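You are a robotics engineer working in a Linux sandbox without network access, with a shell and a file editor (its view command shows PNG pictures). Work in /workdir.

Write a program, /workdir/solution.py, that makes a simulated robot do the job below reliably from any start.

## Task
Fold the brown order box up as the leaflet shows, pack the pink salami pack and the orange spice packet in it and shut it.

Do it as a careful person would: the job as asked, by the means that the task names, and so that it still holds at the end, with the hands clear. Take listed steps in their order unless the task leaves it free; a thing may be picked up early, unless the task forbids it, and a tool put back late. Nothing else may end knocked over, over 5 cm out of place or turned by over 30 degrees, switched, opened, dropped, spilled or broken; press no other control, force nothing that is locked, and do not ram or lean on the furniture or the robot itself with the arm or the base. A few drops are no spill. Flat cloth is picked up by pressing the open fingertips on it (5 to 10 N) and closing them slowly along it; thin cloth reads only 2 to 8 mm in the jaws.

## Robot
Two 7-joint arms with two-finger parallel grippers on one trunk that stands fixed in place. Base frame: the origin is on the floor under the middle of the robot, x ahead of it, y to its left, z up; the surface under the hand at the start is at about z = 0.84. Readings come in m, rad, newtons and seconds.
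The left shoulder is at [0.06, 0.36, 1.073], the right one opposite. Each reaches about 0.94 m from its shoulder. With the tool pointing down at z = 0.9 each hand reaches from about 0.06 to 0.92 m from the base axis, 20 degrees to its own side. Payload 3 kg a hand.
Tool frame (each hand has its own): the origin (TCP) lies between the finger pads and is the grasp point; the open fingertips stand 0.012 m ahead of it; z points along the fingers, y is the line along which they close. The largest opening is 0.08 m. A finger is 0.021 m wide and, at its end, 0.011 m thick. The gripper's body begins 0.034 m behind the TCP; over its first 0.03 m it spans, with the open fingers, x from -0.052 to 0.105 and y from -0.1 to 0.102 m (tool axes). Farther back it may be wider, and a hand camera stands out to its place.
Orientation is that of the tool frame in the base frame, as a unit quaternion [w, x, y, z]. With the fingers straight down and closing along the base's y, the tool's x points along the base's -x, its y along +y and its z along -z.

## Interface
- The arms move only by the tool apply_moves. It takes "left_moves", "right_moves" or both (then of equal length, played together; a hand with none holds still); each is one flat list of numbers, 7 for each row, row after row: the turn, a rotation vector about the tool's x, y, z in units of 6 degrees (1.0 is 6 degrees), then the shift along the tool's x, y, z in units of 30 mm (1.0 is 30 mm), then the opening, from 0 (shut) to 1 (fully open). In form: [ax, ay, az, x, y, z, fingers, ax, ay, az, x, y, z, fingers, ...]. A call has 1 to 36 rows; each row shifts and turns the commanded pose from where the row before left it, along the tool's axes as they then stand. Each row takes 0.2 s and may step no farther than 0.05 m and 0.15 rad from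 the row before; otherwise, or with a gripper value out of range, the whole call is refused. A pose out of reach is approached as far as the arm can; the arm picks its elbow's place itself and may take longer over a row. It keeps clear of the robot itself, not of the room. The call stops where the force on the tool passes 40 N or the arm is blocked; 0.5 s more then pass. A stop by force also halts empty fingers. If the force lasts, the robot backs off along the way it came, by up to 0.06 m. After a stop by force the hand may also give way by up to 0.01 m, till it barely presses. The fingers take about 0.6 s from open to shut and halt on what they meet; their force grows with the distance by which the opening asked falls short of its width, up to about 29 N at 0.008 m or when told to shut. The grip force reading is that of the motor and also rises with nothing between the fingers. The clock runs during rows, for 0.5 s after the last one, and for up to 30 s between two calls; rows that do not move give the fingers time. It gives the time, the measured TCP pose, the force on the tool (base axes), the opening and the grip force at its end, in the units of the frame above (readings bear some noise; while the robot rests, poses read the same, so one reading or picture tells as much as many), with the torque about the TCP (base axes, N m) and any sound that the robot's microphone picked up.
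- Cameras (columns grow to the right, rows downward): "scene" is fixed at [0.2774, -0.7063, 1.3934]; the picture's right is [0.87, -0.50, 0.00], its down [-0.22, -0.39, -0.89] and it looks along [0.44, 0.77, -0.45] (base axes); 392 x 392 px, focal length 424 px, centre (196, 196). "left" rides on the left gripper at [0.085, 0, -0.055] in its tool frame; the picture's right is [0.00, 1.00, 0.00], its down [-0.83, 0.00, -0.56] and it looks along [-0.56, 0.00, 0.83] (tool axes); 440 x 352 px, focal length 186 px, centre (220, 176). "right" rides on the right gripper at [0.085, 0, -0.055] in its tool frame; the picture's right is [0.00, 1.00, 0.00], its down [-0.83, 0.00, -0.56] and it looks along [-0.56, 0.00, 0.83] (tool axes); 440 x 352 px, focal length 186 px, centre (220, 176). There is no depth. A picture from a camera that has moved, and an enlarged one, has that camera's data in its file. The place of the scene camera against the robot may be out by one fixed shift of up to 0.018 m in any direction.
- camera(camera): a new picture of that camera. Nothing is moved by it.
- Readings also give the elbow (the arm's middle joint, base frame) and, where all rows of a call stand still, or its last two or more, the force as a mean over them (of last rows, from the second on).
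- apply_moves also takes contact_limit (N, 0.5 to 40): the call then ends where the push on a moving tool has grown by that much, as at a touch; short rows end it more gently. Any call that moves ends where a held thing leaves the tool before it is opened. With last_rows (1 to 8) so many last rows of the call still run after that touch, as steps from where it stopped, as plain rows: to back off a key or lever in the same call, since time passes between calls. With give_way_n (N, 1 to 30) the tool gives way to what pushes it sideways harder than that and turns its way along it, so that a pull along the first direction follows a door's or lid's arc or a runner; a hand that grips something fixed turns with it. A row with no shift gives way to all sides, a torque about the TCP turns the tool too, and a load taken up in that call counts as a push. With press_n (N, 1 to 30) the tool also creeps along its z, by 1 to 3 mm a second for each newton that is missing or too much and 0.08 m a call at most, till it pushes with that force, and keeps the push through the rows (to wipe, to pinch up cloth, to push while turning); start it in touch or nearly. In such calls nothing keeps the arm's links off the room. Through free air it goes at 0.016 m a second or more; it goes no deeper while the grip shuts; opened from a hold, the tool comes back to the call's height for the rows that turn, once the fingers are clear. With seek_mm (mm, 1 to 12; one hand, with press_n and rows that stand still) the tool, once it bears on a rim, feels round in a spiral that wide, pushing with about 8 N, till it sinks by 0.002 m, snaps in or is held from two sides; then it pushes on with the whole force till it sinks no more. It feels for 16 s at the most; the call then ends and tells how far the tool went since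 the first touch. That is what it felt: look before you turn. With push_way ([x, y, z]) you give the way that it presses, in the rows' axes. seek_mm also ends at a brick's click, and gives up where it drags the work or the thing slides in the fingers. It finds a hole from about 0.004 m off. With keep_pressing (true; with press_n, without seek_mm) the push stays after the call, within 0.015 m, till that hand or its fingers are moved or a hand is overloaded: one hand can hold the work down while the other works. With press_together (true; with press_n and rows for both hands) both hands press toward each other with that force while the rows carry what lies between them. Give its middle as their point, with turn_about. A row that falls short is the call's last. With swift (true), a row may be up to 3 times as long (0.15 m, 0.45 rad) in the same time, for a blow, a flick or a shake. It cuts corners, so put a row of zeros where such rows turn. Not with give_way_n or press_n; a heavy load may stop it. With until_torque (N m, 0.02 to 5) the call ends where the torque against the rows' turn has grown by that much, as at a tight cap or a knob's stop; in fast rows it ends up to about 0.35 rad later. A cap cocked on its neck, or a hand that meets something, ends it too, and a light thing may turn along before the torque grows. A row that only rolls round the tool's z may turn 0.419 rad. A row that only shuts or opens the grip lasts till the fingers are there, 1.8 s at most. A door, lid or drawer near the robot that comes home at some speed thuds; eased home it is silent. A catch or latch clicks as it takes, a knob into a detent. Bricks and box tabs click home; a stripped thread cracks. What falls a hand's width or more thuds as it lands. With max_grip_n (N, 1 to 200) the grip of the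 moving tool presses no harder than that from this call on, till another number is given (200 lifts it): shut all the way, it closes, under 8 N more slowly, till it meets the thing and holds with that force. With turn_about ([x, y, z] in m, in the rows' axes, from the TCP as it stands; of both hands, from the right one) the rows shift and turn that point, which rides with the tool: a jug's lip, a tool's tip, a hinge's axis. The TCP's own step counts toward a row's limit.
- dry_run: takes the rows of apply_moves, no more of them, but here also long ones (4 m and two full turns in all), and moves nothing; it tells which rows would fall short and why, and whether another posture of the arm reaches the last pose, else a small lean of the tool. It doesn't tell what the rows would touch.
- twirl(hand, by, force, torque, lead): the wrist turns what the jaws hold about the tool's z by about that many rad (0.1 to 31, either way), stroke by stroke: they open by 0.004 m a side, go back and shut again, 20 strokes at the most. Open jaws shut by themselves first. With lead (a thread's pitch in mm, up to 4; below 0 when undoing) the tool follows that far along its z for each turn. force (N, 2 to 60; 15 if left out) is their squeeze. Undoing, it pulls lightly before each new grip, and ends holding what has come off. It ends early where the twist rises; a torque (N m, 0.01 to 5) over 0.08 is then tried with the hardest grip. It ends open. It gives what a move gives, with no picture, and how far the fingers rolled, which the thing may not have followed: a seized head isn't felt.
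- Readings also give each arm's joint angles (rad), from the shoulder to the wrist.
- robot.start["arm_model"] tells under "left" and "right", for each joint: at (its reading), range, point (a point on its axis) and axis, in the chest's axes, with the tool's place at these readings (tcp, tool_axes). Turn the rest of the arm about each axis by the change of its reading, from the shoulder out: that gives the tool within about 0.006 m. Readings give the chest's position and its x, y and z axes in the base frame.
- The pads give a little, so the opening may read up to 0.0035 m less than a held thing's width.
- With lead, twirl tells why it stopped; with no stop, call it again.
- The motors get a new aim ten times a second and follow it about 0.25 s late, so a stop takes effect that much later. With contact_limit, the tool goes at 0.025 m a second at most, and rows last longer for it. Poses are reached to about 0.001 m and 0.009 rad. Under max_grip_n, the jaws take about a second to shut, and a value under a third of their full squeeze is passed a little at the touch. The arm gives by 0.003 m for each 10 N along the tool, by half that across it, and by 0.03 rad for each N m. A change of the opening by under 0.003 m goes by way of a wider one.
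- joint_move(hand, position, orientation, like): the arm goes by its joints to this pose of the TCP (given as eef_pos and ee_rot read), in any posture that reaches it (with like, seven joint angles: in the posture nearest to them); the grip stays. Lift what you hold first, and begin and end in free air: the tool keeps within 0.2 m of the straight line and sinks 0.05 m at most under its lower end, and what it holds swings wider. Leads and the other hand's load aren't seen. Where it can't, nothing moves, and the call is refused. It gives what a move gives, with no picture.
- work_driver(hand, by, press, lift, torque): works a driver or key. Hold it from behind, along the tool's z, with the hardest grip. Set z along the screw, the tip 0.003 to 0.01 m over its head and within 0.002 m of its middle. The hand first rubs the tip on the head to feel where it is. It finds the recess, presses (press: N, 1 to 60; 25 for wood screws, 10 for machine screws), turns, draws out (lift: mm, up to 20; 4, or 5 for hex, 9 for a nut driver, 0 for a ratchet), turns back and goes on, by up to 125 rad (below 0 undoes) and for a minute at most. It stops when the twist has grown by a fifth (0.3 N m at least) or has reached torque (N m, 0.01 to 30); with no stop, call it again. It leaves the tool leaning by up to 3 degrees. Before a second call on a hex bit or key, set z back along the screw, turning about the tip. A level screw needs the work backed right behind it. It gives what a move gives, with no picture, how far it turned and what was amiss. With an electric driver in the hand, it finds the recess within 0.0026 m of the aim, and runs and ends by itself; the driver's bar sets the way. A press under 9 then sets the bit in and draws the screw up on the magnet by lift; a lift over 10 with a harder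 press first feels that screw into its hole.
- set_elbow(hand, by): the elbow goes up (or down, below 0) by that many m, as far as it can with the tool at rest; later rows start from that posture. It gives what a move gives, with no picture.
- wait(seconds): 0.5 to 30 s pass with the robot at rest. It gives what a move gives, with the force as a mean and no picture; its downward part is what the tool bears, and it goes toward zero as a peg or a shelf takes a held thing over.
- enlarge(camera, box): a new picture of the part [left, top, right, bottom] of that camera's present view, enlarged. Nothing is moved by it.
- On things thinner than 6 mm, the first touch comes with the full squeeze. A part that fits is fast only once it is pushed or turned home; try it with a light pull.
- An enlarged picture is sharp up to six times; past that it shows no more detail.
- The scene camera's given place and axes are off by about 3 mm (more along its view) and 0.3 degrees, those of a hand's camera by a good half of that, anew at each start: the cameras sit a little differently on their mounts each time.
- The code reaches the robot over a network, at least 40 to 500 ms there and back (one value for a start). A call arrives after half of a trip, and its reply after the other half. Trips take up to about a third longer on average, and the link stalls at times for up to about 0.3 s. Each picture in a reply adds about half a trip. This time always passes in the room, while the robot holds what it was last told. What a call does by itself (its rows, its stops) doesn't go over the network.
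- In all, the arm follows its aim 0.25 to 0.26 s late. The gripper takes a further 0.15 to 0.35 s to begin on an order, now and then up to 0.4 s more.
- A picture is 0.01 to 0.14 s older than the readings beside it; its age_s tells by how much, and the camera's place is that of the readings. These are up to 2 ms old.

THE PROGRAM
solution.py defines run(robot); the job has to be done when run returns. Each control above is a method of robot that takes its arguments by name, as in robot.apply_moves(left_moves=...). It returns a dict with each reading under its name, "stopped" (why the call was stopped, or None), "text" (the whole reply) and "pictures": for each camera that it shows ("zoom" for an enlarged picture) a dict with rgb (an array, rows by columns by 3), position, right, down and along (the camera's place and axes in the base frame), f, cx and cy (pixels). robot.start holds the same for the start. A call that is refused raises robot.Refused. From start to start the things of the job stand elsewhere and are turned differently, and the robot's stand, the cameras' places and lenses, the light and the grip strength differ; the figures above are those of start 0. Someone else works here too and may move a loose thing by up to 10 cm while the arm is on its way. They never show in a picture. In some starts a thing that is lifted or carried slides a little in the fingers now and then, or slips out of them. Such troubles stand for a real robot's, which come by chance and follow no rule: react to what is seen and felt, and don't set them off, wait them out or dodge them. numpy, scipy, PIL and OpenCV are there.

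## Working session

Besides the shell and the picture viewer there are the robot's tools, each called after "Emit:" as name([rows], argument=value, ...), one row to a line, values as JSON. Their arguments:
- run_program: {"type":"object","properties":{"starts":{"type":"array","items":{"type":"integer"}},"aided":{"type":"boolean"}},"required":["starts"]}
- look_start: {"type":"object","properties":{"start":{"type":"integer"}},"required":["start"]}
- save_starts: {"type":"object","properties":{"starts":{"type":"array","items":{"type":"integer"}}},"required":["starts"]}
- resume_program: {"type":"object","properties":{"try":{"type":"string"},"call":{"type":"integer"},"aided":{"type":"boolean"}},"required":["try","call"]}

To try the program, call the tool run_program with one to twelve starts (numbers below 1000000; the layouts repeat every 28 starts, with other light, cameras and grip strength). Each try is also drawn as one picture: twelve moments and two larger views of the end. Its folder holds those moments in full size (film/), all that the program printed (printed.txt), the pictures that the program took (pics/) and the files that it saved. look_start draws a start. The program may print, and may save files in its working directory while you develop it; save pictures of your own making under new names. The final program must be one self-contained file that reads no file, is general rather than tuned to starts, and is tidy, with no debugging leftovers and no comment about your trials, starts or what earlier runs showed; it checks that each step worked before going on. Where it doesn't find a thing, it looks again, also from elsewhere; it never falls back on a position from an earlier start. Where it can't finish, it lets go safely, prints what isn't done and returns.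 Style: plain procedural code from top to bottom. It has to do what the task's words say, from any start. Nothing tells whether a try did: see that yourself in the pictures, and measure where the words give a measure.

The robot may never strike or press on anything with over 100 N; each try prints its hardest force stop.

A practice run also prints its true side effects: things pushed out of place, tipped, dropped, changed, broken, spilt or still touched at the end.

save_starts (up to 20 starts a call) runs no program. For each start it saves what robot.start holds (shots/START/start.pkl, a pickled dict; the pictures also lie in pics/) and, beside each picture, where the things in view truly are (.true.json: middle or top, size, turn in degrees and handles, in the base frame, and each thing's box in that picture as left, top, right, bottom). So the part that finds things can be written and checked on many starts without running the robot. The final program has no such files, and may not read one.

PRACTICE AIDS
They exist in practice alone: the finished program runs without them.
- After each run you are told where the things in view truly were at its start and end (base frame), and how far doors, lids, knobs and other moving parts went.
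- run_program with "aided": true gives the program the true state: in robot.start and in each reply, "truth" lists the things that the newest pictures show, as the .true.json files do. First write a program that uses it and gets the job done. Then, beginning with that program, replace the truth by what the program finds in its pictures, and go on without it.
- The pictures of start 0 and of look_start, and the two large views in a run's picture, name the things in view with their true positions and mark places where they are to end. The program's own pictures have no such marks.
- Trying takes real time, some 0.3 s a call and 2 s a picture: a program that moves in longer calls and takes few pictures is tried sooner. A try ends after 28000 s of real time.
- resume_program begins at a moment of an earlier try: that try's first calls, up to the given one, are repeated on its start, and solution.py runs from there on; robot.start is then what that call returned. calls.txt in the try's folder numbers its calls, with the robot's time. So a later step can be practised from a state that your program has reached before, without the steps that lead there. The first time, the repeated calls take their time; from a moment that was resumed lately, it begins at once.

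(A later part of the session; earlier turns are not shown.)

```bash
cd /workdir; cat dev/p4_steps.py
```

```text
# ---------------------------------------------------------------- laying the blank ready

def counter_goal(inward, along, yaw):
    """The (x, y, yaw) of a place given from the counter's edge."""
    x, y, _ = rot_z(scene['bearing']) @ [scene['edge'] + inward, along, 0]
    return x, y, yaw + scene['bearing']


def work_line(tray_room):
    """How far along the counter the box is worked on: clear of tray and leaflet, within both arms' reach."""
    shoulder = SHOULDER[RIGHT] @ rot_z(scene['bearing'])[:2, :2]
    within_reach = shoulder[1] + np.sqrt(max(0, 745 ** 2 - (scene['edge'] + 70 - shoulder[0]) ** 2))
    return max(scene['tray'][1] + tray_room, scene['leaflet'][1] + 40, within_reach)


def work_place(tray_room):
    return counter_goal(np.clip(578 - scene['edge'], 58, 80), work_line(tray_room), -90)


def crowding(points, ahead=0, beside=0):
    """How far points on the counter come into the room of the tray or, with some margins, of the leaflet."""
    points = points * unit(-scene['bearing'])
    tray = 125 - np.abs(points - complex(*scene['tray']))
    leaflet = np.minimum(points.real + ahead - scene['leaflet'][0], scene['leaflet'][1] + beside - points.imag) + 10
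    return np.maximum(0, np.maximum(tray, leaflet))


def danger(place, yaw):
    """How far the flat blank crowds other things, or is too near to falling off the counter."""
    outline = place[..., None] + RIM_PLACE[::12] @ [1, 1j, 0] * unit(yaw)[..., None]
    inward = ((place + BLANK_MIDDLE * unit(yaw)) * unit(-scene['bearing'])).real - scene['edge']
    return crowding(outline).max(-1) + np.maximum(0, 60 - inward)


def slid(place, yaw, edge, way, length):
    """The blank's place and yaw after a finger has pushed at a point of its edge."""
    moment = (np.conj(edge - BLANK_MIDDLE) * way).imag
    travel = length / (1 + (moment / BLANK_RADIUS) ** 2)
    turn = np.degrees(travel * moment / BLANK_RADIUS ** 2)
    return place + BLANK_MIDDLE * (unit(yaw) - unit(yaw + turn)) + way * travel * unit(yaw + turn / 2), yaw + turn


def misplacement(place, yaw, goal):
    shift = place + BLANK_MIDDLE * unit(yaw) - complex(*goal[:2]) - BLANK_MIDDLE * unit(goal[2])
    return np.hypot(np.abs(shift), 2.5 * (yaw - goal[2]))


def choose_push(place, yaw, goal, useless):
    """The first push (edge point, way, length) of the best row of pushes toward the goal, or None."""
    best, least = None, misplacement(place, yaw, goal) - 4
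    places, yaws, firsts = np.array([place]), np.array([yaw]), None
    for depth in range(6):
        after, turned_to = slid(places[:, None, None], yaws[:, None, None], PUSH_EDGES[:, None], PUSH_WAYS[:, None], PUSH_LENGTHS)
        finger = after + (PUSH_EDGES - 22 * PUSH_WAYS)[:, None] * unit(turned_to)
        dangers = danger(after, turned_to)
        allowed = ((np.abs(finger - complex(*SHOULDER[LEFT])) < 790) & (crowding(finger, 20, 100) == 0)
                   & (np.abs(turned_to - turned_to[..., :1]) < 35) & (dangers < dangers[..., :1] + 1))
        allowed[:, np.isin(PUSH_EDGES, useless)] = False
        pushes = np.argwhere(np.logical_and.accumulate(allowed, axis=2) & (PUSH_LENGTHS > 0))
        if not len(pushes):
            break
        places, yaws = after[tuple(pushes.T)], turned_to[tuple(pushes.T)]
        firsts = firsts[pushes[:, 0]] if depth else pushes[:, 1:]
        costs = misplacement(places, yaws, goal) + 2 * dangers[tuple(pushes.T)] + 9 * depth
        order = np.argsort(costs)
        if costs[order[0]] < least:
            (point, length), least = firsts[order[0]], costs[order[0]]
            best = PUSH_EDGES[point], PUSH_WAYS[point], PUSH_LENGTHS[length]
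        cells = np.round(np.c_[places.real / 25, places.imag / 25, yaws / 8])[order]
        kept = order[np.sort(np.unique(cells, axis=0, return_index=True)[1])[:120]]
        places, yaws, firsts = places[kept], yaws[kept], firsts[kept]
    return best


def push_blank(robot, edge, way, length):
    place, yaw = complex(state['x'], state['y']), state['yaw']

    def finger(travel, gap, height=CARD / 2):
        now, turned_to = slid(place, yaw, edge, way, travel)
        normal = way * unit(turned_to)
        slant = turned_to + np.angle(way, deg=True) - scene['bearing']
        point = now + edge * unit(turned_to) - normal * (gap + 9 * abs(cos(slant)) + FLANK * abs(sin(slant)))
        droop = np.interp(scene['edge'] - (point * unit(-scene['bearing'])).real, (25, 90), (0, 12))
        return np.array([point.real, point.imag, scene['height'] + height - droop + 12]), tool(180 + scene['bearing']), NARROW

    move(robot, LEFT, finger(0, 11, 40), finger(0, 11, 7), step=45)
    sink_to(robot, LEFT, finger(0, 11))
    move(robot, LEFT, *[finger(travel, 0) for travel in np.linspace(0, length, length // 12 + 2)],
         finger(length, 0), finger(length, 6, 3), finger(length, 8, 40))
    place, yaw = slid(place, yaw, edge, way, length)
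    state.update(x=place.real, y=place.imag, yaw=yaw)


def ready_place():
    """Where the flat blank is to lie: turned so far that the left hand reaches beyond its tuck."""
    for yaw in range(-52, -27, 4):
        goal = counter_goal(62, work_line(320), yaw)
        wrist = complex(*goal[:2]) + (-45 + 313j) * unit(goal[2])
        if abs(wrist - complex(*SHOULDER[LEFT])) < 760:
            break
    return goal


def lay_blank_ready(robot):
    """Push the blank by its edges to where both hands reach what they need of it."""
    goal, before, chosen, useless = ready_place(), None, None, []
    for _ in range(20):
        look_at_blank(robot)
        state['yaw'] = (state['yaw'] - goal[2] + 180) % 360 - 180 + goal[2]
        place = complex(state['x'], state['y'])
        useless = useless + [chosen[0]] if chosen and misplacement(place, state['yaw'], before) < 3 else []
        before = state['x'], state['y'], state['yaw']
        off = misplacement(place, state['yaw'], goal)
        chosen = off > 20 and choose_push(place, state['yaw'], goal, useless)
        if not chosen:
            break
        with suppress(Failed):
            push_blank(robot, *chosen)
    require(off < 45, 'the flat box could not be laid ready')


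# ---------------------------------------------------------------- back and front wall

def hold_base(robot, u):
    axes = tool(-90, 25)
    move(robot, RIGHT, put([u, 0, 30], axes, NARROW, (9, 0, 12)), put([u, 0, 16], axes, NARROW, (9, 0, 12)), step=20)
    bear_down(robot, RIGHT, 24)


def lift_edge(robot, hand, force, way, arc, axis, stages):
    """Lift a flat flap by pushing against its edge while rising along `arc`, a function of the angle."""
    push_till_felt(robot, hand, force, way)
    for first, last in zip(stages, stages[1:]):
        angles = np.linspace(first, last, int((last - first) / 2.3) + 2)[1:]
        push(robot, hand, force, turned((first + 5) * np.array(axis)) @ way,
             *[shifted(hand, arc(angle) - arc(first)) for angle in angles])


def lift_lid_end(robot):
    """Bend the back wall up a little, so that a finger gets under the far end of the lid."""
    edge, way = np.array([-100, 181.8, 0]), np.array([0.33, -0.944, 0])

    def arc(angle):
        return np.array([0, 135.4 * cos(angle), 135.4 * sin(angle)])

    def finger(point):
        return put(point, tool(199), NARROW, (0, -FLANK, 12))

    move(robot, LEFT, finger(edge - 10 * way + 60 * UP), finger(edge - 10 * way + 7 * UP), step=40)
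    sink_to(robot, LEFT, finger(edge - 10 * way + UP))
    lift_edge(robot, LEFT, 8, way, arc, (1, 0, 0), (0, 14, 42))
    low = edge + arc(12) - arc(0)
    move(robot, LEFT, *[shifted(LEFT, arc(angle) - arc(42) - (42 - angle) / 7 * way) for angle in np.linspace(38.5, 14, 8)],
         finger(low - 7 * way), finger(low - 13 * way), finger(low - 30 * way + 50 * UP))


def tuck_pinch_pose(back_wall, lid, tuck, opening=0, rise=0, lean=0):
    """The fingers on the end of the tuck, in line with it, for these angles of the three creases."""
    point = (lid_hinge(back_wall) + rot_x(back_wall + lid) @ [-45, 89.7, 0]
             + rot_x(back_wall + lid + tuck) @ [0, 45, 0] + rise * UP)
    return put(point, rot_x(back_wall + lid + tuck - 90) @ tool(180, lean), opening, (0, 0, 0))


def fold_back_wall(robot):
    """Raise the back wall with the lid on it, and fold it far over so that it stays up."""
    def scoop(angle, radius, opening=80):
        point = [-45, 46.4 + radius * cos(angle), radius * sin(angle)]
        return put(point, rot_x(-20) @ tool(180), opening, (0, opening / 2, 0))

    go_near(robot, RIGHT, put([120, -40, 230], tool(-90, 10)))
    swing_to(robot, RIGHT, put([60, -20, 150], tool(-90, 25)), [-0.1, 0.8, 0.85, 1.6, -1, 0.7, 0.3])
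    if card_point('tuck', 0, 251)[2] < 25:
        hold_base(robot, -30)
        look(robot, [LEFT])
        lift_lid_end(robot)
        ease_off(robot, RIGHT)
        move(robot, RIGHT, shifted(RIGHT, [0, 0, 25]), step=8)
    hold_base(robot, 60)
    look(robot, [LEFT], {'back wall': max(12, state['back wall'])})
    require(card_point('tuck', 0, 251)[2] > 22, 'the lid did not come up off the counter')

    now = bearing(card_point('tuck', 0, 251)[1:] - [46.4, 0])
    move(robot, LEFT, scoop(now + 15, 244), scoop(now, 222), step=40)
    move(robot, LEFT, scoop(now - 7.5, 212), step=15)
    move(robot, LEFT, *[scoop(angle, 202, np.interp(angle, (50, 75), (80, 24))) for angle in np.arange(now - 7.5, 85, 3.3)])
    move(robot, LEFT, scoop(88, 195, 24), step=12)
    move(robot, LEFT, tuck_pinch_pose(90, 12, 4, 24), step=12)
    state.update({'back wall': 90, 'lid': 3, 'tuck': 1})
    pinch(robot, LEFT, 'tuck')
    move(robot, RIGHT, shifted(RIGHT, [0, -10, 20]), shifted(RIGHT, [70, -55, 55]), shifted(RIGHT, [150, -170, 130]), step=40)

    for first, last, lid, tuck in ((90, 110, 12, 10), (110, 130, 10, 6), (130, 148, 5, 0), (148, 120, 3, 0), (120, 81, 3, 0)):
        angles = np.linspace(first, last, abs(last - first) // 5 + 2)[1:]
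        move(robot, LEFT, *[tuck_pinch_pose(angle, lid, tuck, rise=1) for angle in angles], step=48, swing=8)
    done.add('back wall folded')
    drag_to_edge(robot)


def drag_to_edge(robot):
    """Drag the blank by its tuck till the front wall sticks out over the counter's edge, and let go."""
    carry(robot, LEFT, counter_goal(60, work_line(340) + 25, (state['yaw'] - scene['bearing'] - 90) / 2))
    carry(robot, LEFT, counter_goal(53, work_line(340) + 5, -90))
    grip(robot, LEFT, 56)
    move(robot, LEFT, backed_off(aim[LEFT], 50))
    look(robot, BOTH, {'back wall': 66})


def overhang():
    """How far the front wall's crease, at the right hand's place, lies in from the counter's edge."""
    return (put([62, -46.4, 0], np.eye(3), spot=(0, 0, 0))[0] @ rot_z(scene['bearing']))[0] - scene['edge']


def raise_back_wall(robot):
    if 'back wall folded' not in done:
        fold_back_wall(robot)
    for _ in range(2):
        if -20 < overhang() < 22 and abs(state['yaw'] + 90 - scene['bearing']) < 12:
            break
        pose = tuck_pinch_pose(state['back wall'], state['lid'], state['tuck'], 50)
        move(robot, LEFT, backed_off(pose, 50, 30), backed_off(pose, 40), pose)
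        pinch(robot, LEFT, 'tuck')
        move(robot, LEFT, tuck_pinch_pose(81, 3, 0, rise=1), step=12)
        drag_to_edge(robot)
    require(state['back wall'] > 50, 'the back wall does not stay up')
    require(-20 < overhang() < 22, "the front wall does not stick out over the counter's edge")


def front_pinch_pose(side, u, lean, angle, opening=0, rise=0):
    """The fingers on the front wall's upper edge, near one of its ends."""
    point = [side * u, -46.4 - 50 * cos(angle), 1.5 + 50 * sin(angle) + rise]
    return put(point, rot_x(90 - angle) @ tool(90 - 90 * side, lean), opening, (0, 0, 0))


def turn_up_front_wall(robot):
    """Pinch the front wall where it sticks out, turn it up, and slide the blank back onto the counter."""
    def wall(angle, opening=0, rise=0):
        return front_pinch_pose(RIGHT, 62, 12, angle, opening, rise)

    grip(robot, RIGHT, 40)
    swing_to(robot, RIGHT, backed_off(wall(0, 40), 45, 120), [0.91, 0.74, 0.26, 2.08, -2.06, 1.57, 1.19])
    move(robot, RIGHT, backed_off(wall(0, 40), 45), step=40)
    move(robot, RIGHT, wall(0, 40), step=15)
    pinch(robot, RIGHT, 'front wall')
    state['front wall'] = 44
    move(robot, RIGHT, *[wall(angle) for angle in np.linspace(0, 98, 19)[1:]], wall(92), wall(86, rise=0.5))
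    carry(robot, RIGHT, work_place(340))
    move(robot, RIGHT, *[wall(angle) for angle in (78, 70, 62, 54)])
    grip(robot, RIGHT, 40)
    move(robot, RIGHT, backed_off(aim[RIGHT], 40), backed_off(aim[RIGHT], 40, 60))
    look(robot, BOTH, {'front wall': 44})


def fold_front_wall(robot):
    """Raise the front wall, and push it far over so that it stays upright."""
    def finger(angle, radius=50, gap=0):
        point = [-20, -46.4 - gap, 1.5] + rot_x(-angle) @ [0, -radius, -1.5]
        return put(point, tool(-90), NARROW, (-9, 0, 12))

    if state['front wall'] < 25:
        turn_up_front_wall(robot)
        require(state['front wall'] > 25, 'the front wall did not come up')
    holder = tool(0, 25)
    move(robot, RIGHT, put([145, 0, 90], holder, 72), put([145, 0, 30], holder, 72), step=40)
    move(robot, RIGHT, put([145, 0, 12], holder, 72, (9, 0, 12)), step=20)
    bear_down(robot, RIGHT, 30)

    now = state['front wall'] + 4
    move(robot, LEFT, finger(80, 110, 50), finger(now, 50, 20), step=40)
    move(robot, LEFT, *[finger(angle) for angle in np.linspace(now, 130, 18)])
    move(robot, LEFT, *[finger(angle) for angle in np.linspace(130, 146, 6)])
    push(robot, LEFT, 28, np.array([0, 0.4, -0.92]), *[aim[LEFT]] * 12)
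    move(robot, LEFT, *[finger(angle) for angle in np.linspace(150, 80, 19)])
    move(robot, LEFT, finger(75, 50, 10), shifted(LEFT, [-80, -20, 70]))
    ease_off(robot, RIGHT)
    move(robot, RIGHT, shifted(RIGHT, [20, 0, 80]))
    look(robot, BOTH, {'front wall': 84, ('front ear', LEFT): -9, ('front ear', RIGHT): -9})
    require(state['front wall'] > 77, 'the front wall does not stay upright')


# ---------------------------------------------------------------- the side walls

def hold_front_wall(robot, hand):
    """Pinch the front wall, and hold the box down by it."""
    u, lean = (62, 34) if hand == LEFT else (56, 28)
    pose = front_pinch_pose(hand, u, lean, state['front wall'], 32)
    move(robot, hand, backed_off(pose, 60, 60), backed_off(pose, 45), step=40)
    move(robot, hand, pose, step=15)
    pinch(robot, hand, 'front wall')
    move(robot, hand, front_pinch_pose(hand, u, lean, 88, rise=0.5))
    state['front wall'] = 88
    bear_down(robot, hand, 12)


def release(robot, hand, opening):
    ease_off(robot, hand)
    grip(robot, hand, opening)
    move(robot, hand, backed_off(aim[hand], 60))


def fold_back_ear(robot, side):
    """Push the ear in by its outer corner, then stroke it against the back wall."""
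    wall = state['back wall']
    pushed_wall, leans = (max(76, wall), (28, 28, 25, 18, 15)) if side == RIGHT else (88, (20, 20, 14, 8, 8))

    def corner(ear, wall, yaw, lean, gap):
        point = [0, 46.4, 1.5] + rot_x(wall) @ [side * (84.9 + 42.6 * cos(ear)), 42, 42.6 * sin(ear)]
        return put(point, tool(-90 + side * yaw, lean), 80, (3, side * (54 + gap), 4))

    def stroke(u, gap):
        point = [side * u, 44.9 + 38 * cos(wall) / sin(wall) - gap, 38]
        return put(point, tool(-90, leans[4]), 64, (-9, side * 46, 12))

    start = corner(0, wall, 45, leans[0], 10)
    move(robot, side, backed_off(start, 70, 30), backed_off(start, 40), step=40)
    move(robot, side, start, step=15)
    move(robot, side, corner(0, wall, 45, leans[0], -2), corner(12, pushed_wall, 42, leans[1], -2),
         corner(30, pushed_wall, 25, leans[2], -2), corner(55, (pushed_wall + wall) / 2, 5, leans[3], 0), step=6, swing=4.5)
    move(robot, side, stroke(100, 20), stroke(86, 26), stroke(68, 28), stroke(55, 19), stroke(49, 9), step=8)
    move(robot, side, stroke(55, 20), stroke(68, 29), stroke(86, 31), step=6)
    move(robot, side, stroke(106, 29), backed_off(stroke(106, 29), 60), step=20)


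def fold_front_ear(robot, side):
    """Push the ear in from the front and stroke it against the front wall, keeping well away from its crease."""
    def finger(u, v, z=36):
        return put([side * u, v, z], tool(-90), 48, (9, side * 38, 12))

    move(robot, side, finger(108, -92, 100), finger(108, -92))
    stroke = [finger(108, -45), finger(103, -29), finger(88, -25), finger(72, -25), finger(59, -30), finger(52, -37)]
    require(not move(robot, side, *stroke, step=8, contact_limit=15), 'the front ear jammed')
    move(robot, side, finger(64, -32), finger(92, -32), step=7)
    move(robot, side, finger(110, -32), finger(130, -31, 70))


def lift_side(robot, side):
    """Bend the end of the side strip up, so that a finger gets under it."""
    def arc(angle):
        return np.array([side * 64 * cos(angle), 0, 64 * sin(angle) + min(9, 0.45 * angle)])

    def finger(z):
        return put([side * 224, -24, z], tool(-90), NARROW, (0, side * FLANK, 12))

    move(robot, side, finger(60), step=40)
    move(robot, side, finger(7))
    sink_to(robot, side, finger(1.2))
    lift_edge(robot, side, 6, np.array([-side, 0, 0]), arc, (0, -side, 0), (0, 12, 28, 45))
    move(robot, side, *[shifted(side, arc(angle) - arc(45)) for angle in (38, 30, 22)])
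    move(robot, side, shifted(side, [side * 15, 0, 0]))


def raise_side(robot, side):
    """Scoop the side strip up against the ears, and bend its end over them."""
    def finger(u, z, opening=80, lean=20):
        return put([side * u, -22, z], rot_y(side * lean) @ tool(-90), opening, (0, -side * opening / 2, 12))

    move(robot, side, finger(232, 60), finger(230, 7), finger(214, 7), step=20)
    angles = np.arange(10, 91, 4)
    move(robot, side, *[finger(84.3 + radius * cos(angle), radius * sin(angle) - 11, np.interp(angle, (40, 90), (80, 40)))
                        for angle, radius in zip(angles, np.interp(angles, (8, 30), (128, 123)))])
    move(robot, side, *[finger(88 + 46 * cos(angle), 63 + 46 * sin(angle), 36, angle / 6) for angle in range(100, 171, 10)])
    move(robot, side, finger(52, 92, 36, 28), finger(100, 102, 40), finger(160, 100, 40), step=12)


def wall_pose(side, z, opening, lean=0):
    """The fingers astride a side wall."""
    return put([side * 85, -12, z], tool(-90, lean), opening)


def roll_side(robot, side, lean):
    """Roll the inner wall down over the ears with one finger."""
    def finger(u, z, opening=64):
        return put([side * u, -12, z], tool(-90, lean), opening, (0, side * opening / 2, 12))

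    move(robot, side, finger(190, 135), finger(190, 94), step=40)
    move(robot, side, finger(150, 94), finger(110, 97), finger(75, 92), finger(63, 78), finger(61, 54), step=8)
    move(robot, side, finger(61, 53, 48), finger(61, 53, 32), finger(61, 50, 32), step=4)
    move(robot, side, finger(62, 40, 30), finger(64, 28, 28), finger(68, 26, 24), step=6)


def squeeze_side(robot, side, lean):
    """Squeeze the double wall together. Where its tab sticks on the base, easing the grip lets it go on."""
    move(robot, side, wall_pose(side, 23 + 0.3 * lean, 0, lean), step=2, max_grip_n=200)
    for _ in range(8):
        grip(robot, side, 0, max_grip_n=200)
        if reading[side]['opening'] < 10.3:
            break
        move(robot, side, *[aim[side]] * 4, max_grip_n=3)
    require(7 < reading[side]['opening'] < 12, 'the inner wall did not roll in')
    state.update({('outer wall', side): 90, ('wall top', side): 70, ('inner wall', side): 110})


def click_home(robot, side, heard_before):
    """Slide the lightly closed fingers down the double wall till its tab clicks into the base."""
    move(robot, side, *[aim[side]] * 4, max_grip_n=5)
    for force in (12, 20, 30, 30):
        if not any('click' in sound for sound in sounds[heard_before:]):
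            push(robot, side, force, -UP)
    require(any('click' in sound for sound in sounds[heard_before:]), "the side wall's tab did not click home")
    locked = [(name, side) for name in ('front ear', 'back ear', 'outer wall', 'wall top', 'inner wall')]
    state.update(dict.fromkeys(locked, 90))
    done.update(locked)
    ease_off(robot, side)
    grip(robot, side, 24, max_grip_n=200)


def seat_side_wall(robot, side):
    """Press a side wall fully home with the palm."""
    move(robot, side, wall_pose(side, 30, 24), step=15)
    move(robot, side, wall_pose(side, 21, 24), step=5)
    push_till_felt(robot, side, 25, -UP)


def raise_outer_wall(robot, side):
    """Fold in a side's ears and raise its strip, while the other hand holds the front wall."""
    hold_front_wall(robot, -side)
    look(robot, [side])
    if state['outer wall', side] > 20:
        return
    ears = {('back ear', side): 80, ('front ear', side): 85}
    fold_back_ear(robot, side)
    fold_front_ear(robot, side)
    look(robot, [side], {'back wall': state['back wall'] - 10 * (side == RIGHT), **ears})
    require(all(state[ear] > 30 for ear in ears), 'the ears do not stay folded in')
    state.update(ears)
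    done.update(ears)
    lift_side(robot, side)
    raise_side(robot, side)
    held = {key: state[key] for key in ('x', 'y', 'yaw')}
    look(robot, [side], {('outer wall', side): 46, ('wall top', side): 33})
    state.update(held)
    require(state['outer wall', side] > 20, 'the side wall did not come up')


def behind_tuck_pose(angle, radius=203, gap=0):
    """The left hand's far finger behind the end of the upright lid."""
    point = [-45, 46.4 + radius * cos(angle) + gap, 1.5 + radius * sin(angle)]
    return put(point, tool(180, 20), 48, (0, 24, 0))


def hold_back_wall_upright(robot):
    """Change the left hand's hold from the front wall to the tuck; the right one steadies the box meanwhile.

    The back ear passes under the side wall's top only while that is still open.
    """
    def strip(z):
        return put([130, -8, z], tool(-90, 10), 80, (0, 0, 0))

    if state['inner wall', RIGHT] < 70:
        move(robot, RIGHT, strip(175), strip(135), step=40)
        move(robot, RIGHT, strip(92), step=15)
        pinch(robot, RIGHT, 'side strip')
    else:
        move(robot, RIGHT, wall_pose(RIGHT, 130, 50, 10), wall_pose(RIGHT, 27, 50, 10), step=20)
        grip(robot, RIGHT, 0)
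    release(robot, LEFT, 48)
    go_near(robot, LEFT, watch_pose(LEFT))
    now = bearing(card_point('tuck', 0, 251)[1:] - [46.4, 1.5])
    move(robot, LEFT, behind_tuck_pose(now + 18, 260), behind_tuck_pose(now, 240), behind_tuck_pose(now, 204, 22), step=40)
    move(robot, LEFT, *[behind_tuck_pose(angle) for angle in np.linspace(now, 92, 18)])
    move(robot, LEFT, tuck_pinch_pose(88, 8, 4, 24, lean=20), step=8)
    pinch(robot, LEFT, 'tuck')
    bear_down(robot, LEFT, 5)
    release(robot, RIGHT, 80)
    look(robot, [RIGHT], {'back wall': 88, 'lid': 8, 'tuck': 4})
    require(state['back wall'] > 81, 'the back wall did not come upright')


def build_right_side(robot):
    if ('inner wall', RIGHT) in done:
        return
    raise_outer_wall(robot, RIGHT)
    if np.hypot(*box_origin()[:2] - work_place(240)[:2]) > 15:
        ease_off(robot, LEFT)
        carry(robot, LEFT, work_place(240))
        bear_down(robot, LEFT, 12)
        look(robot, [RIGHT])
    hold_back_wall_upright(robot)
    heard_before = len(sounds)
    roll_side(robot, RIGHT, 10)
    squeeze_side(robot, RIGHT, 10)
    click_home(robot, RIGHT, heard_before)
    ease_off(robot, LEFT)
    grip(robot, LEFT, 48)
    move(robot, LEFT, shifted(LEFT, [0, 22, 0]), step=8)
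    seat_side_wall(robot, RIGHT)
    grip(robot, RIGHT, 0)
    bear_down(robot, RIGHT, 16)
    state.update({'back wall': 83, 'lid': 3, 'tuck': 1})


def take_side_wall(robot, side):
    """Hold the box by a side wall, leaning clear of the lid's wing, unless the hand does so already."""
    if reading[side]['force'][2] < 8:
        pose = put([side * 85, -16, 36], tool(-90, 30 if side == RIGHT else 16), 30)
        move(robot, side, backed_off(pose, 60, 60), backed_off(pose, 50), step=40)
        move(robot, side, pose, step=12)
        grip(robot, side, 0, max_grip_n=200)
        require(7 < reading[side]['opening'] < 13, f'the {NAME[side]} hand did not get hold of the side wall')
        bear_down(robot, side, 14)


def open_lid_wide(robot):
    """Bend the lid back out of the way, with the left hand astride the tuck."""
    def finger(angle, beyond=0):
        radius, lean = np.interp(angle, (0, 70), (108, 125)) + beyond, np.interp(angle, (0, 70), (12, 0))
        point = [-45, 52 + radius * cos(angle), 64 + radius * sin(angle)]
        return put(point, rot_x(lean) @ tool(180, 20), 56, (0, -28, 12))

    if reading[RIGHT]['force'][2] < 8:
        take_side_wall(robot, RIGHT)
        move(robot, LEFT, finger(lid_elevation() + 12, 65), step=40)
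    start = lid_elevation() + 12
    move(robot, LEFT, finger(start), step=10)
    for first, last in ((start, 40), (40, -8), (-8, 60)):
        move(robot, LEFT, *[finger(angle) for angle in np.linspace(first, last, 17)[1:]])
    move(robot, LEFT, shifted(LEFT, [-150, -60, 40]))
    release(robot, RIGHT, 30)
    look(robot, BOTH, {'lid': -45})
    require(state['lid'] < -25, 'the lid does not stay open')


def build_left_side(robot):
    if ('inner wall', LEFT) in done:
        return
    raise_outer_wall(robot, LEFT)
    heard_before = len(sounds)
    roll_side(robot, LEFT, 0)
    squeeze_side(robot, LEFT, 0)
    click_home(robot, LEFT, heard_before)
    seat_side_wall(robot, LEFT)
    release(robot, LEFT, 24)
    release(robot, RIGHT, 32)
    look(robot, BOTH)
```

```bash
cd /workdir; cat dev/p5_lid.py; cat dev/build.py
```

```text
# ---------------------------------------------------------------- the lid's flaps

def lid_point(elevation, u, radius, inward=0):
    """A point of the lid's plane for a lid that rises at `elevation` from straight back."""
    return lid_hinge(state['back wall']) + rot_x(elevation) @ [u, radius, inward]


def fold_wing(robot, side):
    """Raise the lid by its wing, pinch the wing and turn it in, then smooth it down onto the lid."""
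    def under(u, v, z, opening=80):
        return put([side * u, v, z], tool(90 - 90 * side, 45), opening, (0, -side * opening / 2, 12))

    def pinched(elevation, angle, opening=0):
        axes = rot_x(elevation) @ rot_y(-side * angle)
        point = lid_point(elevation, side * 77, 53) + axes @ [side * 37, 0, 0]
        return put(point, axes @ rot_x(-90) @ tool(90 - 90 * side, 52), opening, (0, 0, 0))

    def smoothing(elevation, angle, distance, opening=56):
        point = lid_point(elevation, side * 77, 48) + rot_x(elevation) @ rot_y(-side * angle) @ [side * distance, 0, -1.5]
        return put(point, rot_y(side * 22) @ tool(-90 + side * 12, 15), opening, (0, -side * opening / 2, 12))

    low = lid_point(lid_elevation(), 0, 67) - 30 * UP
    high = lid_hinge(state['back wall']) + [0, 18, 44]
    move(robot, side, under(170, low[1], low[2] + 90), under(150, low[1], low[2] + 10), step=40)
    move(robot, side, under(112, *low[1:]), step=15)
    move(robot, side, *[under(112 - 8 * t, low[1] + (high[1] - low[1]) * t, low[2] + (high[2] - low[2]) * sin(90 * t), 80 - 48 * t)
                        for t in np.linspace(0, 1, 9)[1:]])
    move(robot, side, pinched(72, 0, 24), step=10)
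    pinch(robot, side, 'wing')
    move(robot, side, *[pinched(np.interp(t, (0, 0.4, 1), (72, 48, 55)), 90 * t) for t in np.linspace(0, 1, 17)[1:]], swing=8)
    grip(robot, side, 12)
    move(robot, side, smoothing(48, 90, 30, 24), smoothing(40, 105, 32), smoothing(28, 125, 36), step=6)
    move(robot, side, smoothing(15, 145, 40), smoothing(7, 163, 41), step=6, slack=40)
    move(robot, side, smoothing(12, 150, 38), smoothing(25, 120, 35), smoothing(32, 85, 35), step=4)
    move(robot, side, smoothing(35, 75, 40), smoothing(35, 80, 80))
    move(robot, side, shifted(side, [side * 80, -30, 80]))


def fold_tuck(robot):
    """Raise the lid, pinch the tuck and fold it in while the lid goes back again."""
    axes = tool(180, 20)

    def behind(elevation, radius, opening=80, gap=0):
        return put(lid_point(elevation, -30, radius) + [0, gap + 1.5, 0], axes, opening, (0, opening / 2, 0))

    def pinched(elevation, angle, opening=0):
        point = lid_point(elevation, -30, 89.7) + rot_x(elevation + angle) @ [0, 44, 0]
        return put(point, rot_x(elevation + angle - 90) @ axes, opening, (0, 0, 0))

    now = lid_elevation()
    move(robot, LEFT, behind(now + 22, 200), behind(now + 4, 172), behind(now - 6, 144, gap=10), step=40)
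    move(robot, LEFT, *[behind(e, np.interp(e, (now, 80), (138, 132)), np.interp(e, (45, 80), (80, 24)))
                        for e in np.linspace(now - 6, 78, 11)])
    move(robot, LEFT, pinched(78, 3, 24), step=10)
    pinch(robot, LEFT, 'tuck')
    move(robot, LEFT, *[pinched(78 - 73 * t, 3 + 107 * t) for t in np.linspace(0, 1, 16)[1:]])
    move(robot, LEFT, *[pinched(5 + 25 * t, 110 - 50 * t) for t in np.linspace(0, 1, 11)[1:]])
    grip(robot, LEFT, 30)
    move(robot, LEFT, backed_off(aim[LEFT], 50))


def check_wing(robot, side, hands):
    """From its own side, all that shows of a wing's angle is whether it is past about 50 degrees."""
    look(robot, hands, {('wing', side): 92})
    require(state['wing', side] > 45, f'the {NAME[side]} wing does not stay folded')
    state['wing', side] = 92
    done.add(('wing', side))


def prepare_right_wing(robot):
    take_side_wall(robot, LEFT)
    look(robot, [RIGHT])
    if state['wing', RIGHT] < 45:
        fold_wing(robot, RIGHT)
    release(robot, LEFT, 24)
    check_wing(robot, RIGHT, BOTH)


def prepare_left_wing(robot):
    take_side_wall(robot, RIGHT)
    look(robot, [LEFT])
    if state['wing', LEFT] < 45:
        fold_wing(robot, LEFT)
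    check_wing(robot, LEFT, [LEFT])


def prepare_tuck(robot):
    take_side_wall(robot, RIGHT)
    if state['tuck'] < 35:
        fold_tuck(robot)
    release(robot, RIGHT, 24)
    look(robot, BOTH, {'tuck': 55})
    require(state['tuck'] > 35, 'the tuck does not stay folded')


# ---------------------------------------------------------------- packing

def grasp_pose(middle, direction, height, opening, offset=0j):
    """The right hand across a packet, leaning so that the finger on the side of the tray's rim is the higher one."""
    axes = tool(direction)
    outward = (middle - rot_z(scene['bearing'])[:2, :2] @ scene['tray']) @ axes[:2, 1]
    place = np.array([*middle, scene['height'] + height]) + rot_z(direction) @ [offset.real, offset.imag, 0]
    return place, axes @ rot_x(np.clip(-outward / 4, -5, 5)), opening


def grasp_offset(name, found):
    """How far along and across a packet the hand must be from its middle for the fingers to miss the other one."""
    (length, width), (middle, direction) = PACKETS[name], found[name]
    offsets = np.array([along + across * 1j for along in np.linspace(-length / 2, length / 2, 23) for across in (-4, 0, 4)])
    fingers = [along + side * (width / 2 + 19) * 1j for along in (-11, 0, 11) for side in BOTH]
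    fingers = complex(*middle) + unit(direction) * (offsets[:, None] + fingers)
    room = np.full(len(offsets), 3.)
    for other in found.keys() - {name}:
        local = (fingers - complex(*found[other][0])) * unit(-found[other][1])
        gaps = np.maximum(abs(local.real) - PACKETS[other][0] / 2, abs(local.imag) - PACKETS[other][1] / 2)
        room = np.minimum(room, gaps.min(1))
    return offsets[np.argmax(room - 0.03 * abs(offsets.real) - 0.2 * abs(offsets.imag))]


def pick_up(robot, name):
    """Grasp a packet; gives how far from its middle it is held."""
    width = PACKETS[name][1]
    found = search_packet(robot, name)
    for _ in range(4):
        scene[name] = found[name][0]
        move(robot, RIGHT, grasp_pose(*found[name], PACKET_TOP + 100, 80), step=40)
        closer = find_packets(take_view(robot, RIGHT))
        found.update(closer if name in closer else search_packet(robot, name))
        if np.linalg.norm(found[name][0] - scene[name]) < 10:
            break
    offset = grasp_offset(name, found)
    high, near, down = (grasp_pose(*found[name], PACKET_TOP + rise, width + 14, offset) for rise in (100, 22, 2))
    move(robot, RIGHT, high, near, step=20)
    move(robot, RIGHT, down, contact_limit=10)
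    require(reading[RIGHT]['place'][2] < down[0][2] + 5, f'the fingers did not get down beside the {name}')
    grip(robot, RIGHT, 0, max_grip_n=25)
    require(abs(reading[RIGHT]['opening'] - width) < 7, f'the right hand did not get hold of the {name}')
    return offset.real


def lies_in_box(robot, name, top):
    """Whether a packet is seen lying in the box, with its top that high."""
    view = take_view(robot, RIGHT, view_pose(box_origin(), state['yaw'], 30, 330))
    return any(np.all(np.abs(to_box(unproject(view, pixels, top))[:, :2]) < [88, 52]) for pixels in blobs(view[name], 200))


def pack(robot, name, floor):
    """Lay a packet lengthwise into the box, on what lies `floor` above the counter there."""
    width = PACKETS[name][1]
    if (name, 'lifted') in done and lies_in_box(robot, name, floor + 18):
        return
    offset = np.clip(pick_up(robot, name), -42, 42)
    done.add((name, 'lifted'))
    move(robot, RIGHT, backed_off(aim[RIGHT], 0, 85), step=15)
    look(robot, [LEFT])
    middle = (state['front wall'] - state['back wall']) / 2 + 4
    axes = rot_x(7) @ tool(0)
    move(robot, RIGHT, put([190, -15, 95], axes), put([offset, middle - 8, 95], axes), step=20)
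    require(reading[RIGHT]['opening'] > width - 7, f'the {name} slipped out of the hand')
    move(robot, RIGHT, put([offset, middle, 46], axes), step=8)
    grip(robot, RIGHT, width + 6, max_grip_n=200)
    move(robot, RIGHT, backed_off(aim[RIGHT], 60), step=15)
    require(lies_in_box(robot, name, floor + 18), f'the {name} does not lie in the box')


def pack_salami(robot):
    pack(robot, 'salami pack', 3)


def pack_spice(robot):
    pack(robot, 'spice packet', 21)


# ---------------------------------------------------------------- shutting

def hold_wall_top(robot):
    """Hold the box down with the right fingertips, clear of the lid's way."""
    def fingers(u, z):
        return put([u, -6, z], tool(0, 35), 56, (3, 0, 12))

    move(robot, RIGHT, fingers(150, 130), fingers(90, 80), step=40)
    move(robot, RIGHT, fingers(90, 66), step=10)
    bear_down(robot, RIGHT, 30)


def leave_wall_top(robot):
    ease_off(robot, RIGHT)
    move(robot, RIGHT, shifted(RIGHT, [0, 0, 12]), shifted(RIGHT, [70, 0, 90]))


def tuck_point(back_wall, elevation, angle, distance):
    """A point on the outer face of the tuck, at a distance from its crease."""
    return (lid_hinge(back_wall) + rot_x(elevation) @ [-22, 89.7, 0]
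            + rot_x(elevation + angle) @ [0, distance, -CARD / 2])


def push_lid_over(robot):
    """Push the lid over with the far finger, which only ever slides outward on the tuck, since inward it would jam."""
    wall, now, tuck = min(state['back wall'], 85), lid_elevation(), state['tuck']

    def finger(elevation, gap=0, rise=0):
        point = tuck_point(wall, elevation, tuck + 6, np.interp(elevation - now, (0, 30, 110), (18, 26, 32)))
        return put(point + [0, gap, rise], tool(180), 80, (0, 40, 12))

    gap = 14 + max(0, 36 * cos(now + tuck))
    move(robot, LEFT, finger(now, gap, 70), step=40)
    move(robot, LEFT, finger(now, gap), step=20)
    for first, last in ((now, (now + 125) / 2), ((now + 125) / 2, 125), (125, 162), (162, 105)):
        move(robot, LEFT, *[finger(elevation) for elevation in np.linspace(first, last, int(abs(last - first) / 4) + 2)])
    move(robot, LEFT, finger(105, 0, 40))


def bring_lid_over(robot):
    """Fold the lid forward, far enough that it stays there."""
    look(robot, BOTH)
    if lid_elevation() < 105:
        hold_wall_top(robot)
        push_lid_over(robot)
        leave_wall_top(robot)
        look(robot, BOTH, {'lid': 38, 'tuck': 48})
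    require(lid_elevation() > 105, 'the lid does not stay forward')


def guide_tuck_in(robot):
    """Bend the tuck under with the near finger, and lower it behind the front wall."""
    def finger(*stage, gap=0):
        point = tuck_point(*stage) + rot_x(stage[1] + stage[2]) @ [0, 0, -gap]
        return put(point, rot_x(6) @ tool(180), 80, (0, -40, 12))

    wall, now, tuck = state['back wall'], lid_elevation(), state['tuck']
    move(robot, LEFT, backed_off(finger(wall, now, tuck, 38, gap=40), 30), finger(wall, now, tuck, 38, gap=12), step=30)
    move(robot, LEFT, finger(wall, (now + 136) / 2, 75, 37), finger(wall, 136, 92, 36), finger(83, 136, 100, 36),
         finger(81, 138, 106, 35), step=5)
    move(robot, LEFT, finger(81, 146, 106, 35), finger(81, 152, 104, 34), finger(82, 156, 102, 32), step=4)


def lid_press_pose(elevation, radius, opening=80):
    """The far finger on the lid; once that is down, the near one stands before the front wall."""
    point = lid_hinge(82) + rot_x(elevation) @ [-22, radius, -CARD / 2]
    return put(point, rot_x(6) @ tool(180), opening, (0, opening / 2, 12))


def sink_tuck(robot):
    """Draw the lid down with the far finger while the near one keeps the tuck behind the front wall."""
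    start, end = aim[LEFT][0], lid_press_pose(160, 35, 62)
    for opening in (76.4, 72.8, 69.2, 65.6, 62):
        move(robot, LEFT, (end[0] + (start - end[0]) * (opening - 62) / 18, end[1], opening))
    move(robot, LEFT, *[lid_press_pose(160, 35, opening) for opening in (66, 71, 76, 80, 80, 80)])


def press_lid_down(robot):
    """Press the lid shut, and squeeze: that draws the back wall upright and pushes the front wall upright."""
    move(robot, LEFT, *[lid_press_pose(160 + 18 * t, 35 + 3 * t) for t in np.linspace(0, 1, 6)], step=6)
    push_till_felt(robot, LEFT, 12, -UP)
    place, axes, _ = shifted(LEFT, [0, 2, 0])
    push(robot, LEFT, 12, -UP, *[(place, axes, opening) for opening in (74, 68, 62, 56, 50, 50, 50, 50)])
    move(robot, LEFT, shifted(LEFT, [0, -2, 8]), step=3)
    move(robot, LEFT, shifted(LEFT, [0, -4, 60]))


def shut_lid(robot):
    hold_wall_top(robot)
    if lid_elevation() < 143:
        guide_tuck_in(robot)
        sink_tuck(robot)
    else:
        move(robot, LEFT, backed_off(lid_press_pose(160, 35), 70), backed_off(lid_press_pose(160, 35), 20), step=40)
    press_lid_down(robot)
    leave_wall_top(robot)
    look(robot, BOTH, {'back wall': 88, 'lid': 92, 'tuck': 88}, height=110)
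    require(lid_elevation() > 171, 'the lid does not stay shut')


# ---------------------------------------------------------------- the job

def let_go(robot):
    """Open both hands and take them clear, each to its own side, the higher one first."""
    for hand in sorted(BOTH, key=lambda hand: -reading[hand]['place'][2]):
        try:
            ease_off(robot, hand)
            grip(robot, hand, min(80, reading[hand]['opening'] + 16), max_grip_n=200)
            place, axes, opening = backed_off(aim[hand], 50)
            aside = max(0, 200 - hand * (state['y'] - place[1]))
            clear = place + [0, -hand * aside, max(0, scene['height'] + 220 - place[2])]
            move(robot, hand, (place, axes, opening), (clear, axes, opening), step=20, slack=150)
        except (Failed, robot.Refused) as trouble:
            print(f'while letting go: {trouble}')


def attempt(robot, step):
    """Do a step; where it fails, let go, look again and try anew."""
    for tries in range(3):
        try:
            if tries and step not in (survey, lay_blank_ready):
                look(robot, BOTH)
            step(robot)
            return True
        except (Failed, robot.Refused) as trouble:
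            print(f'{step.__name__}: {trouble}')
            let_go(robot)
    return False


STEPS = [survey, lay_blank_ready, calibrate, raise_back_wall, fold_front_wall, build_right_side, open_lid_wide,
         build_left_side, prepare_right_wing, prepare_left_wing, prepare_tuck, pack_salami, pack_spice,
         bring_lid_over, shut_lid]


def begin(robot):
    note(robot.start)
    scene.update(height=840., bearing=0.)
    state.update(dict.fromkeys(CREASES, 0), x=0., y=0., yaw=0., blur=0.)
    state.update({('mount', hand, k): 0. for hand in BOTH for k in range(6)})
    for hand in BOTH:
        aim[hand] = (reading[hand]['place'], reading[hand]['axes'], 80)


def run(robot):
    begin(robot)
    for number, step in enumerate(STEPS):
        if not attempt(robot, step):
            print('Not done:', ', '.join(left.__name__.replace('_', ' ') for left in STEPS[number:]))
            return
    print('The box is folded, packed and shut.')
"""build.py [final] [trace] [joints] [noretry] [stop=STEP] [resume=RUN:STEP]"""
import sys, glob, pickle, base64, zlib, py_compile
A=sys.argv[1:]; opt=dict(a.split('=') for a in A if '=' in a)
src='\n'.join(open(f).read().rstrip('\n')+'\n\n' for f in sorted(glob.glob('/workdir/dev/p[0-9]_*.py'))).rstrip('\n')+'\n'
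if 'final' not in A:
    res=None
    if 'resume' in opt:
        r,step=opt['resume'].split(':'); d=glob.glob(f'/workdir/runs/{r}*')[0]
        raw=open(f'{d}/at_{step}.pkl','rb').read(); res=(step,base64.b64encode(zlib.compress(raw)).decode())
        print('resume',d.split('/')[-1],'call',pickle.loads(raw)['n'])
    src+=f"\nTRACE={'trace' in A}; JOINTS={'joints' in A}; NO_RETRY={'noretry' in A}; STOP_AT={opt.get('stop')!r}; RESUME={res!r}\n"+open('/workdir/dev/hook.py').read()
    if 'extra' in opt: src+=open('/workdir/dev/'+opt['extra']).read()
open('/workdir/solution.py','w').write(src); py_compile.compile('/workdir/solution.py',doraise=True)
```

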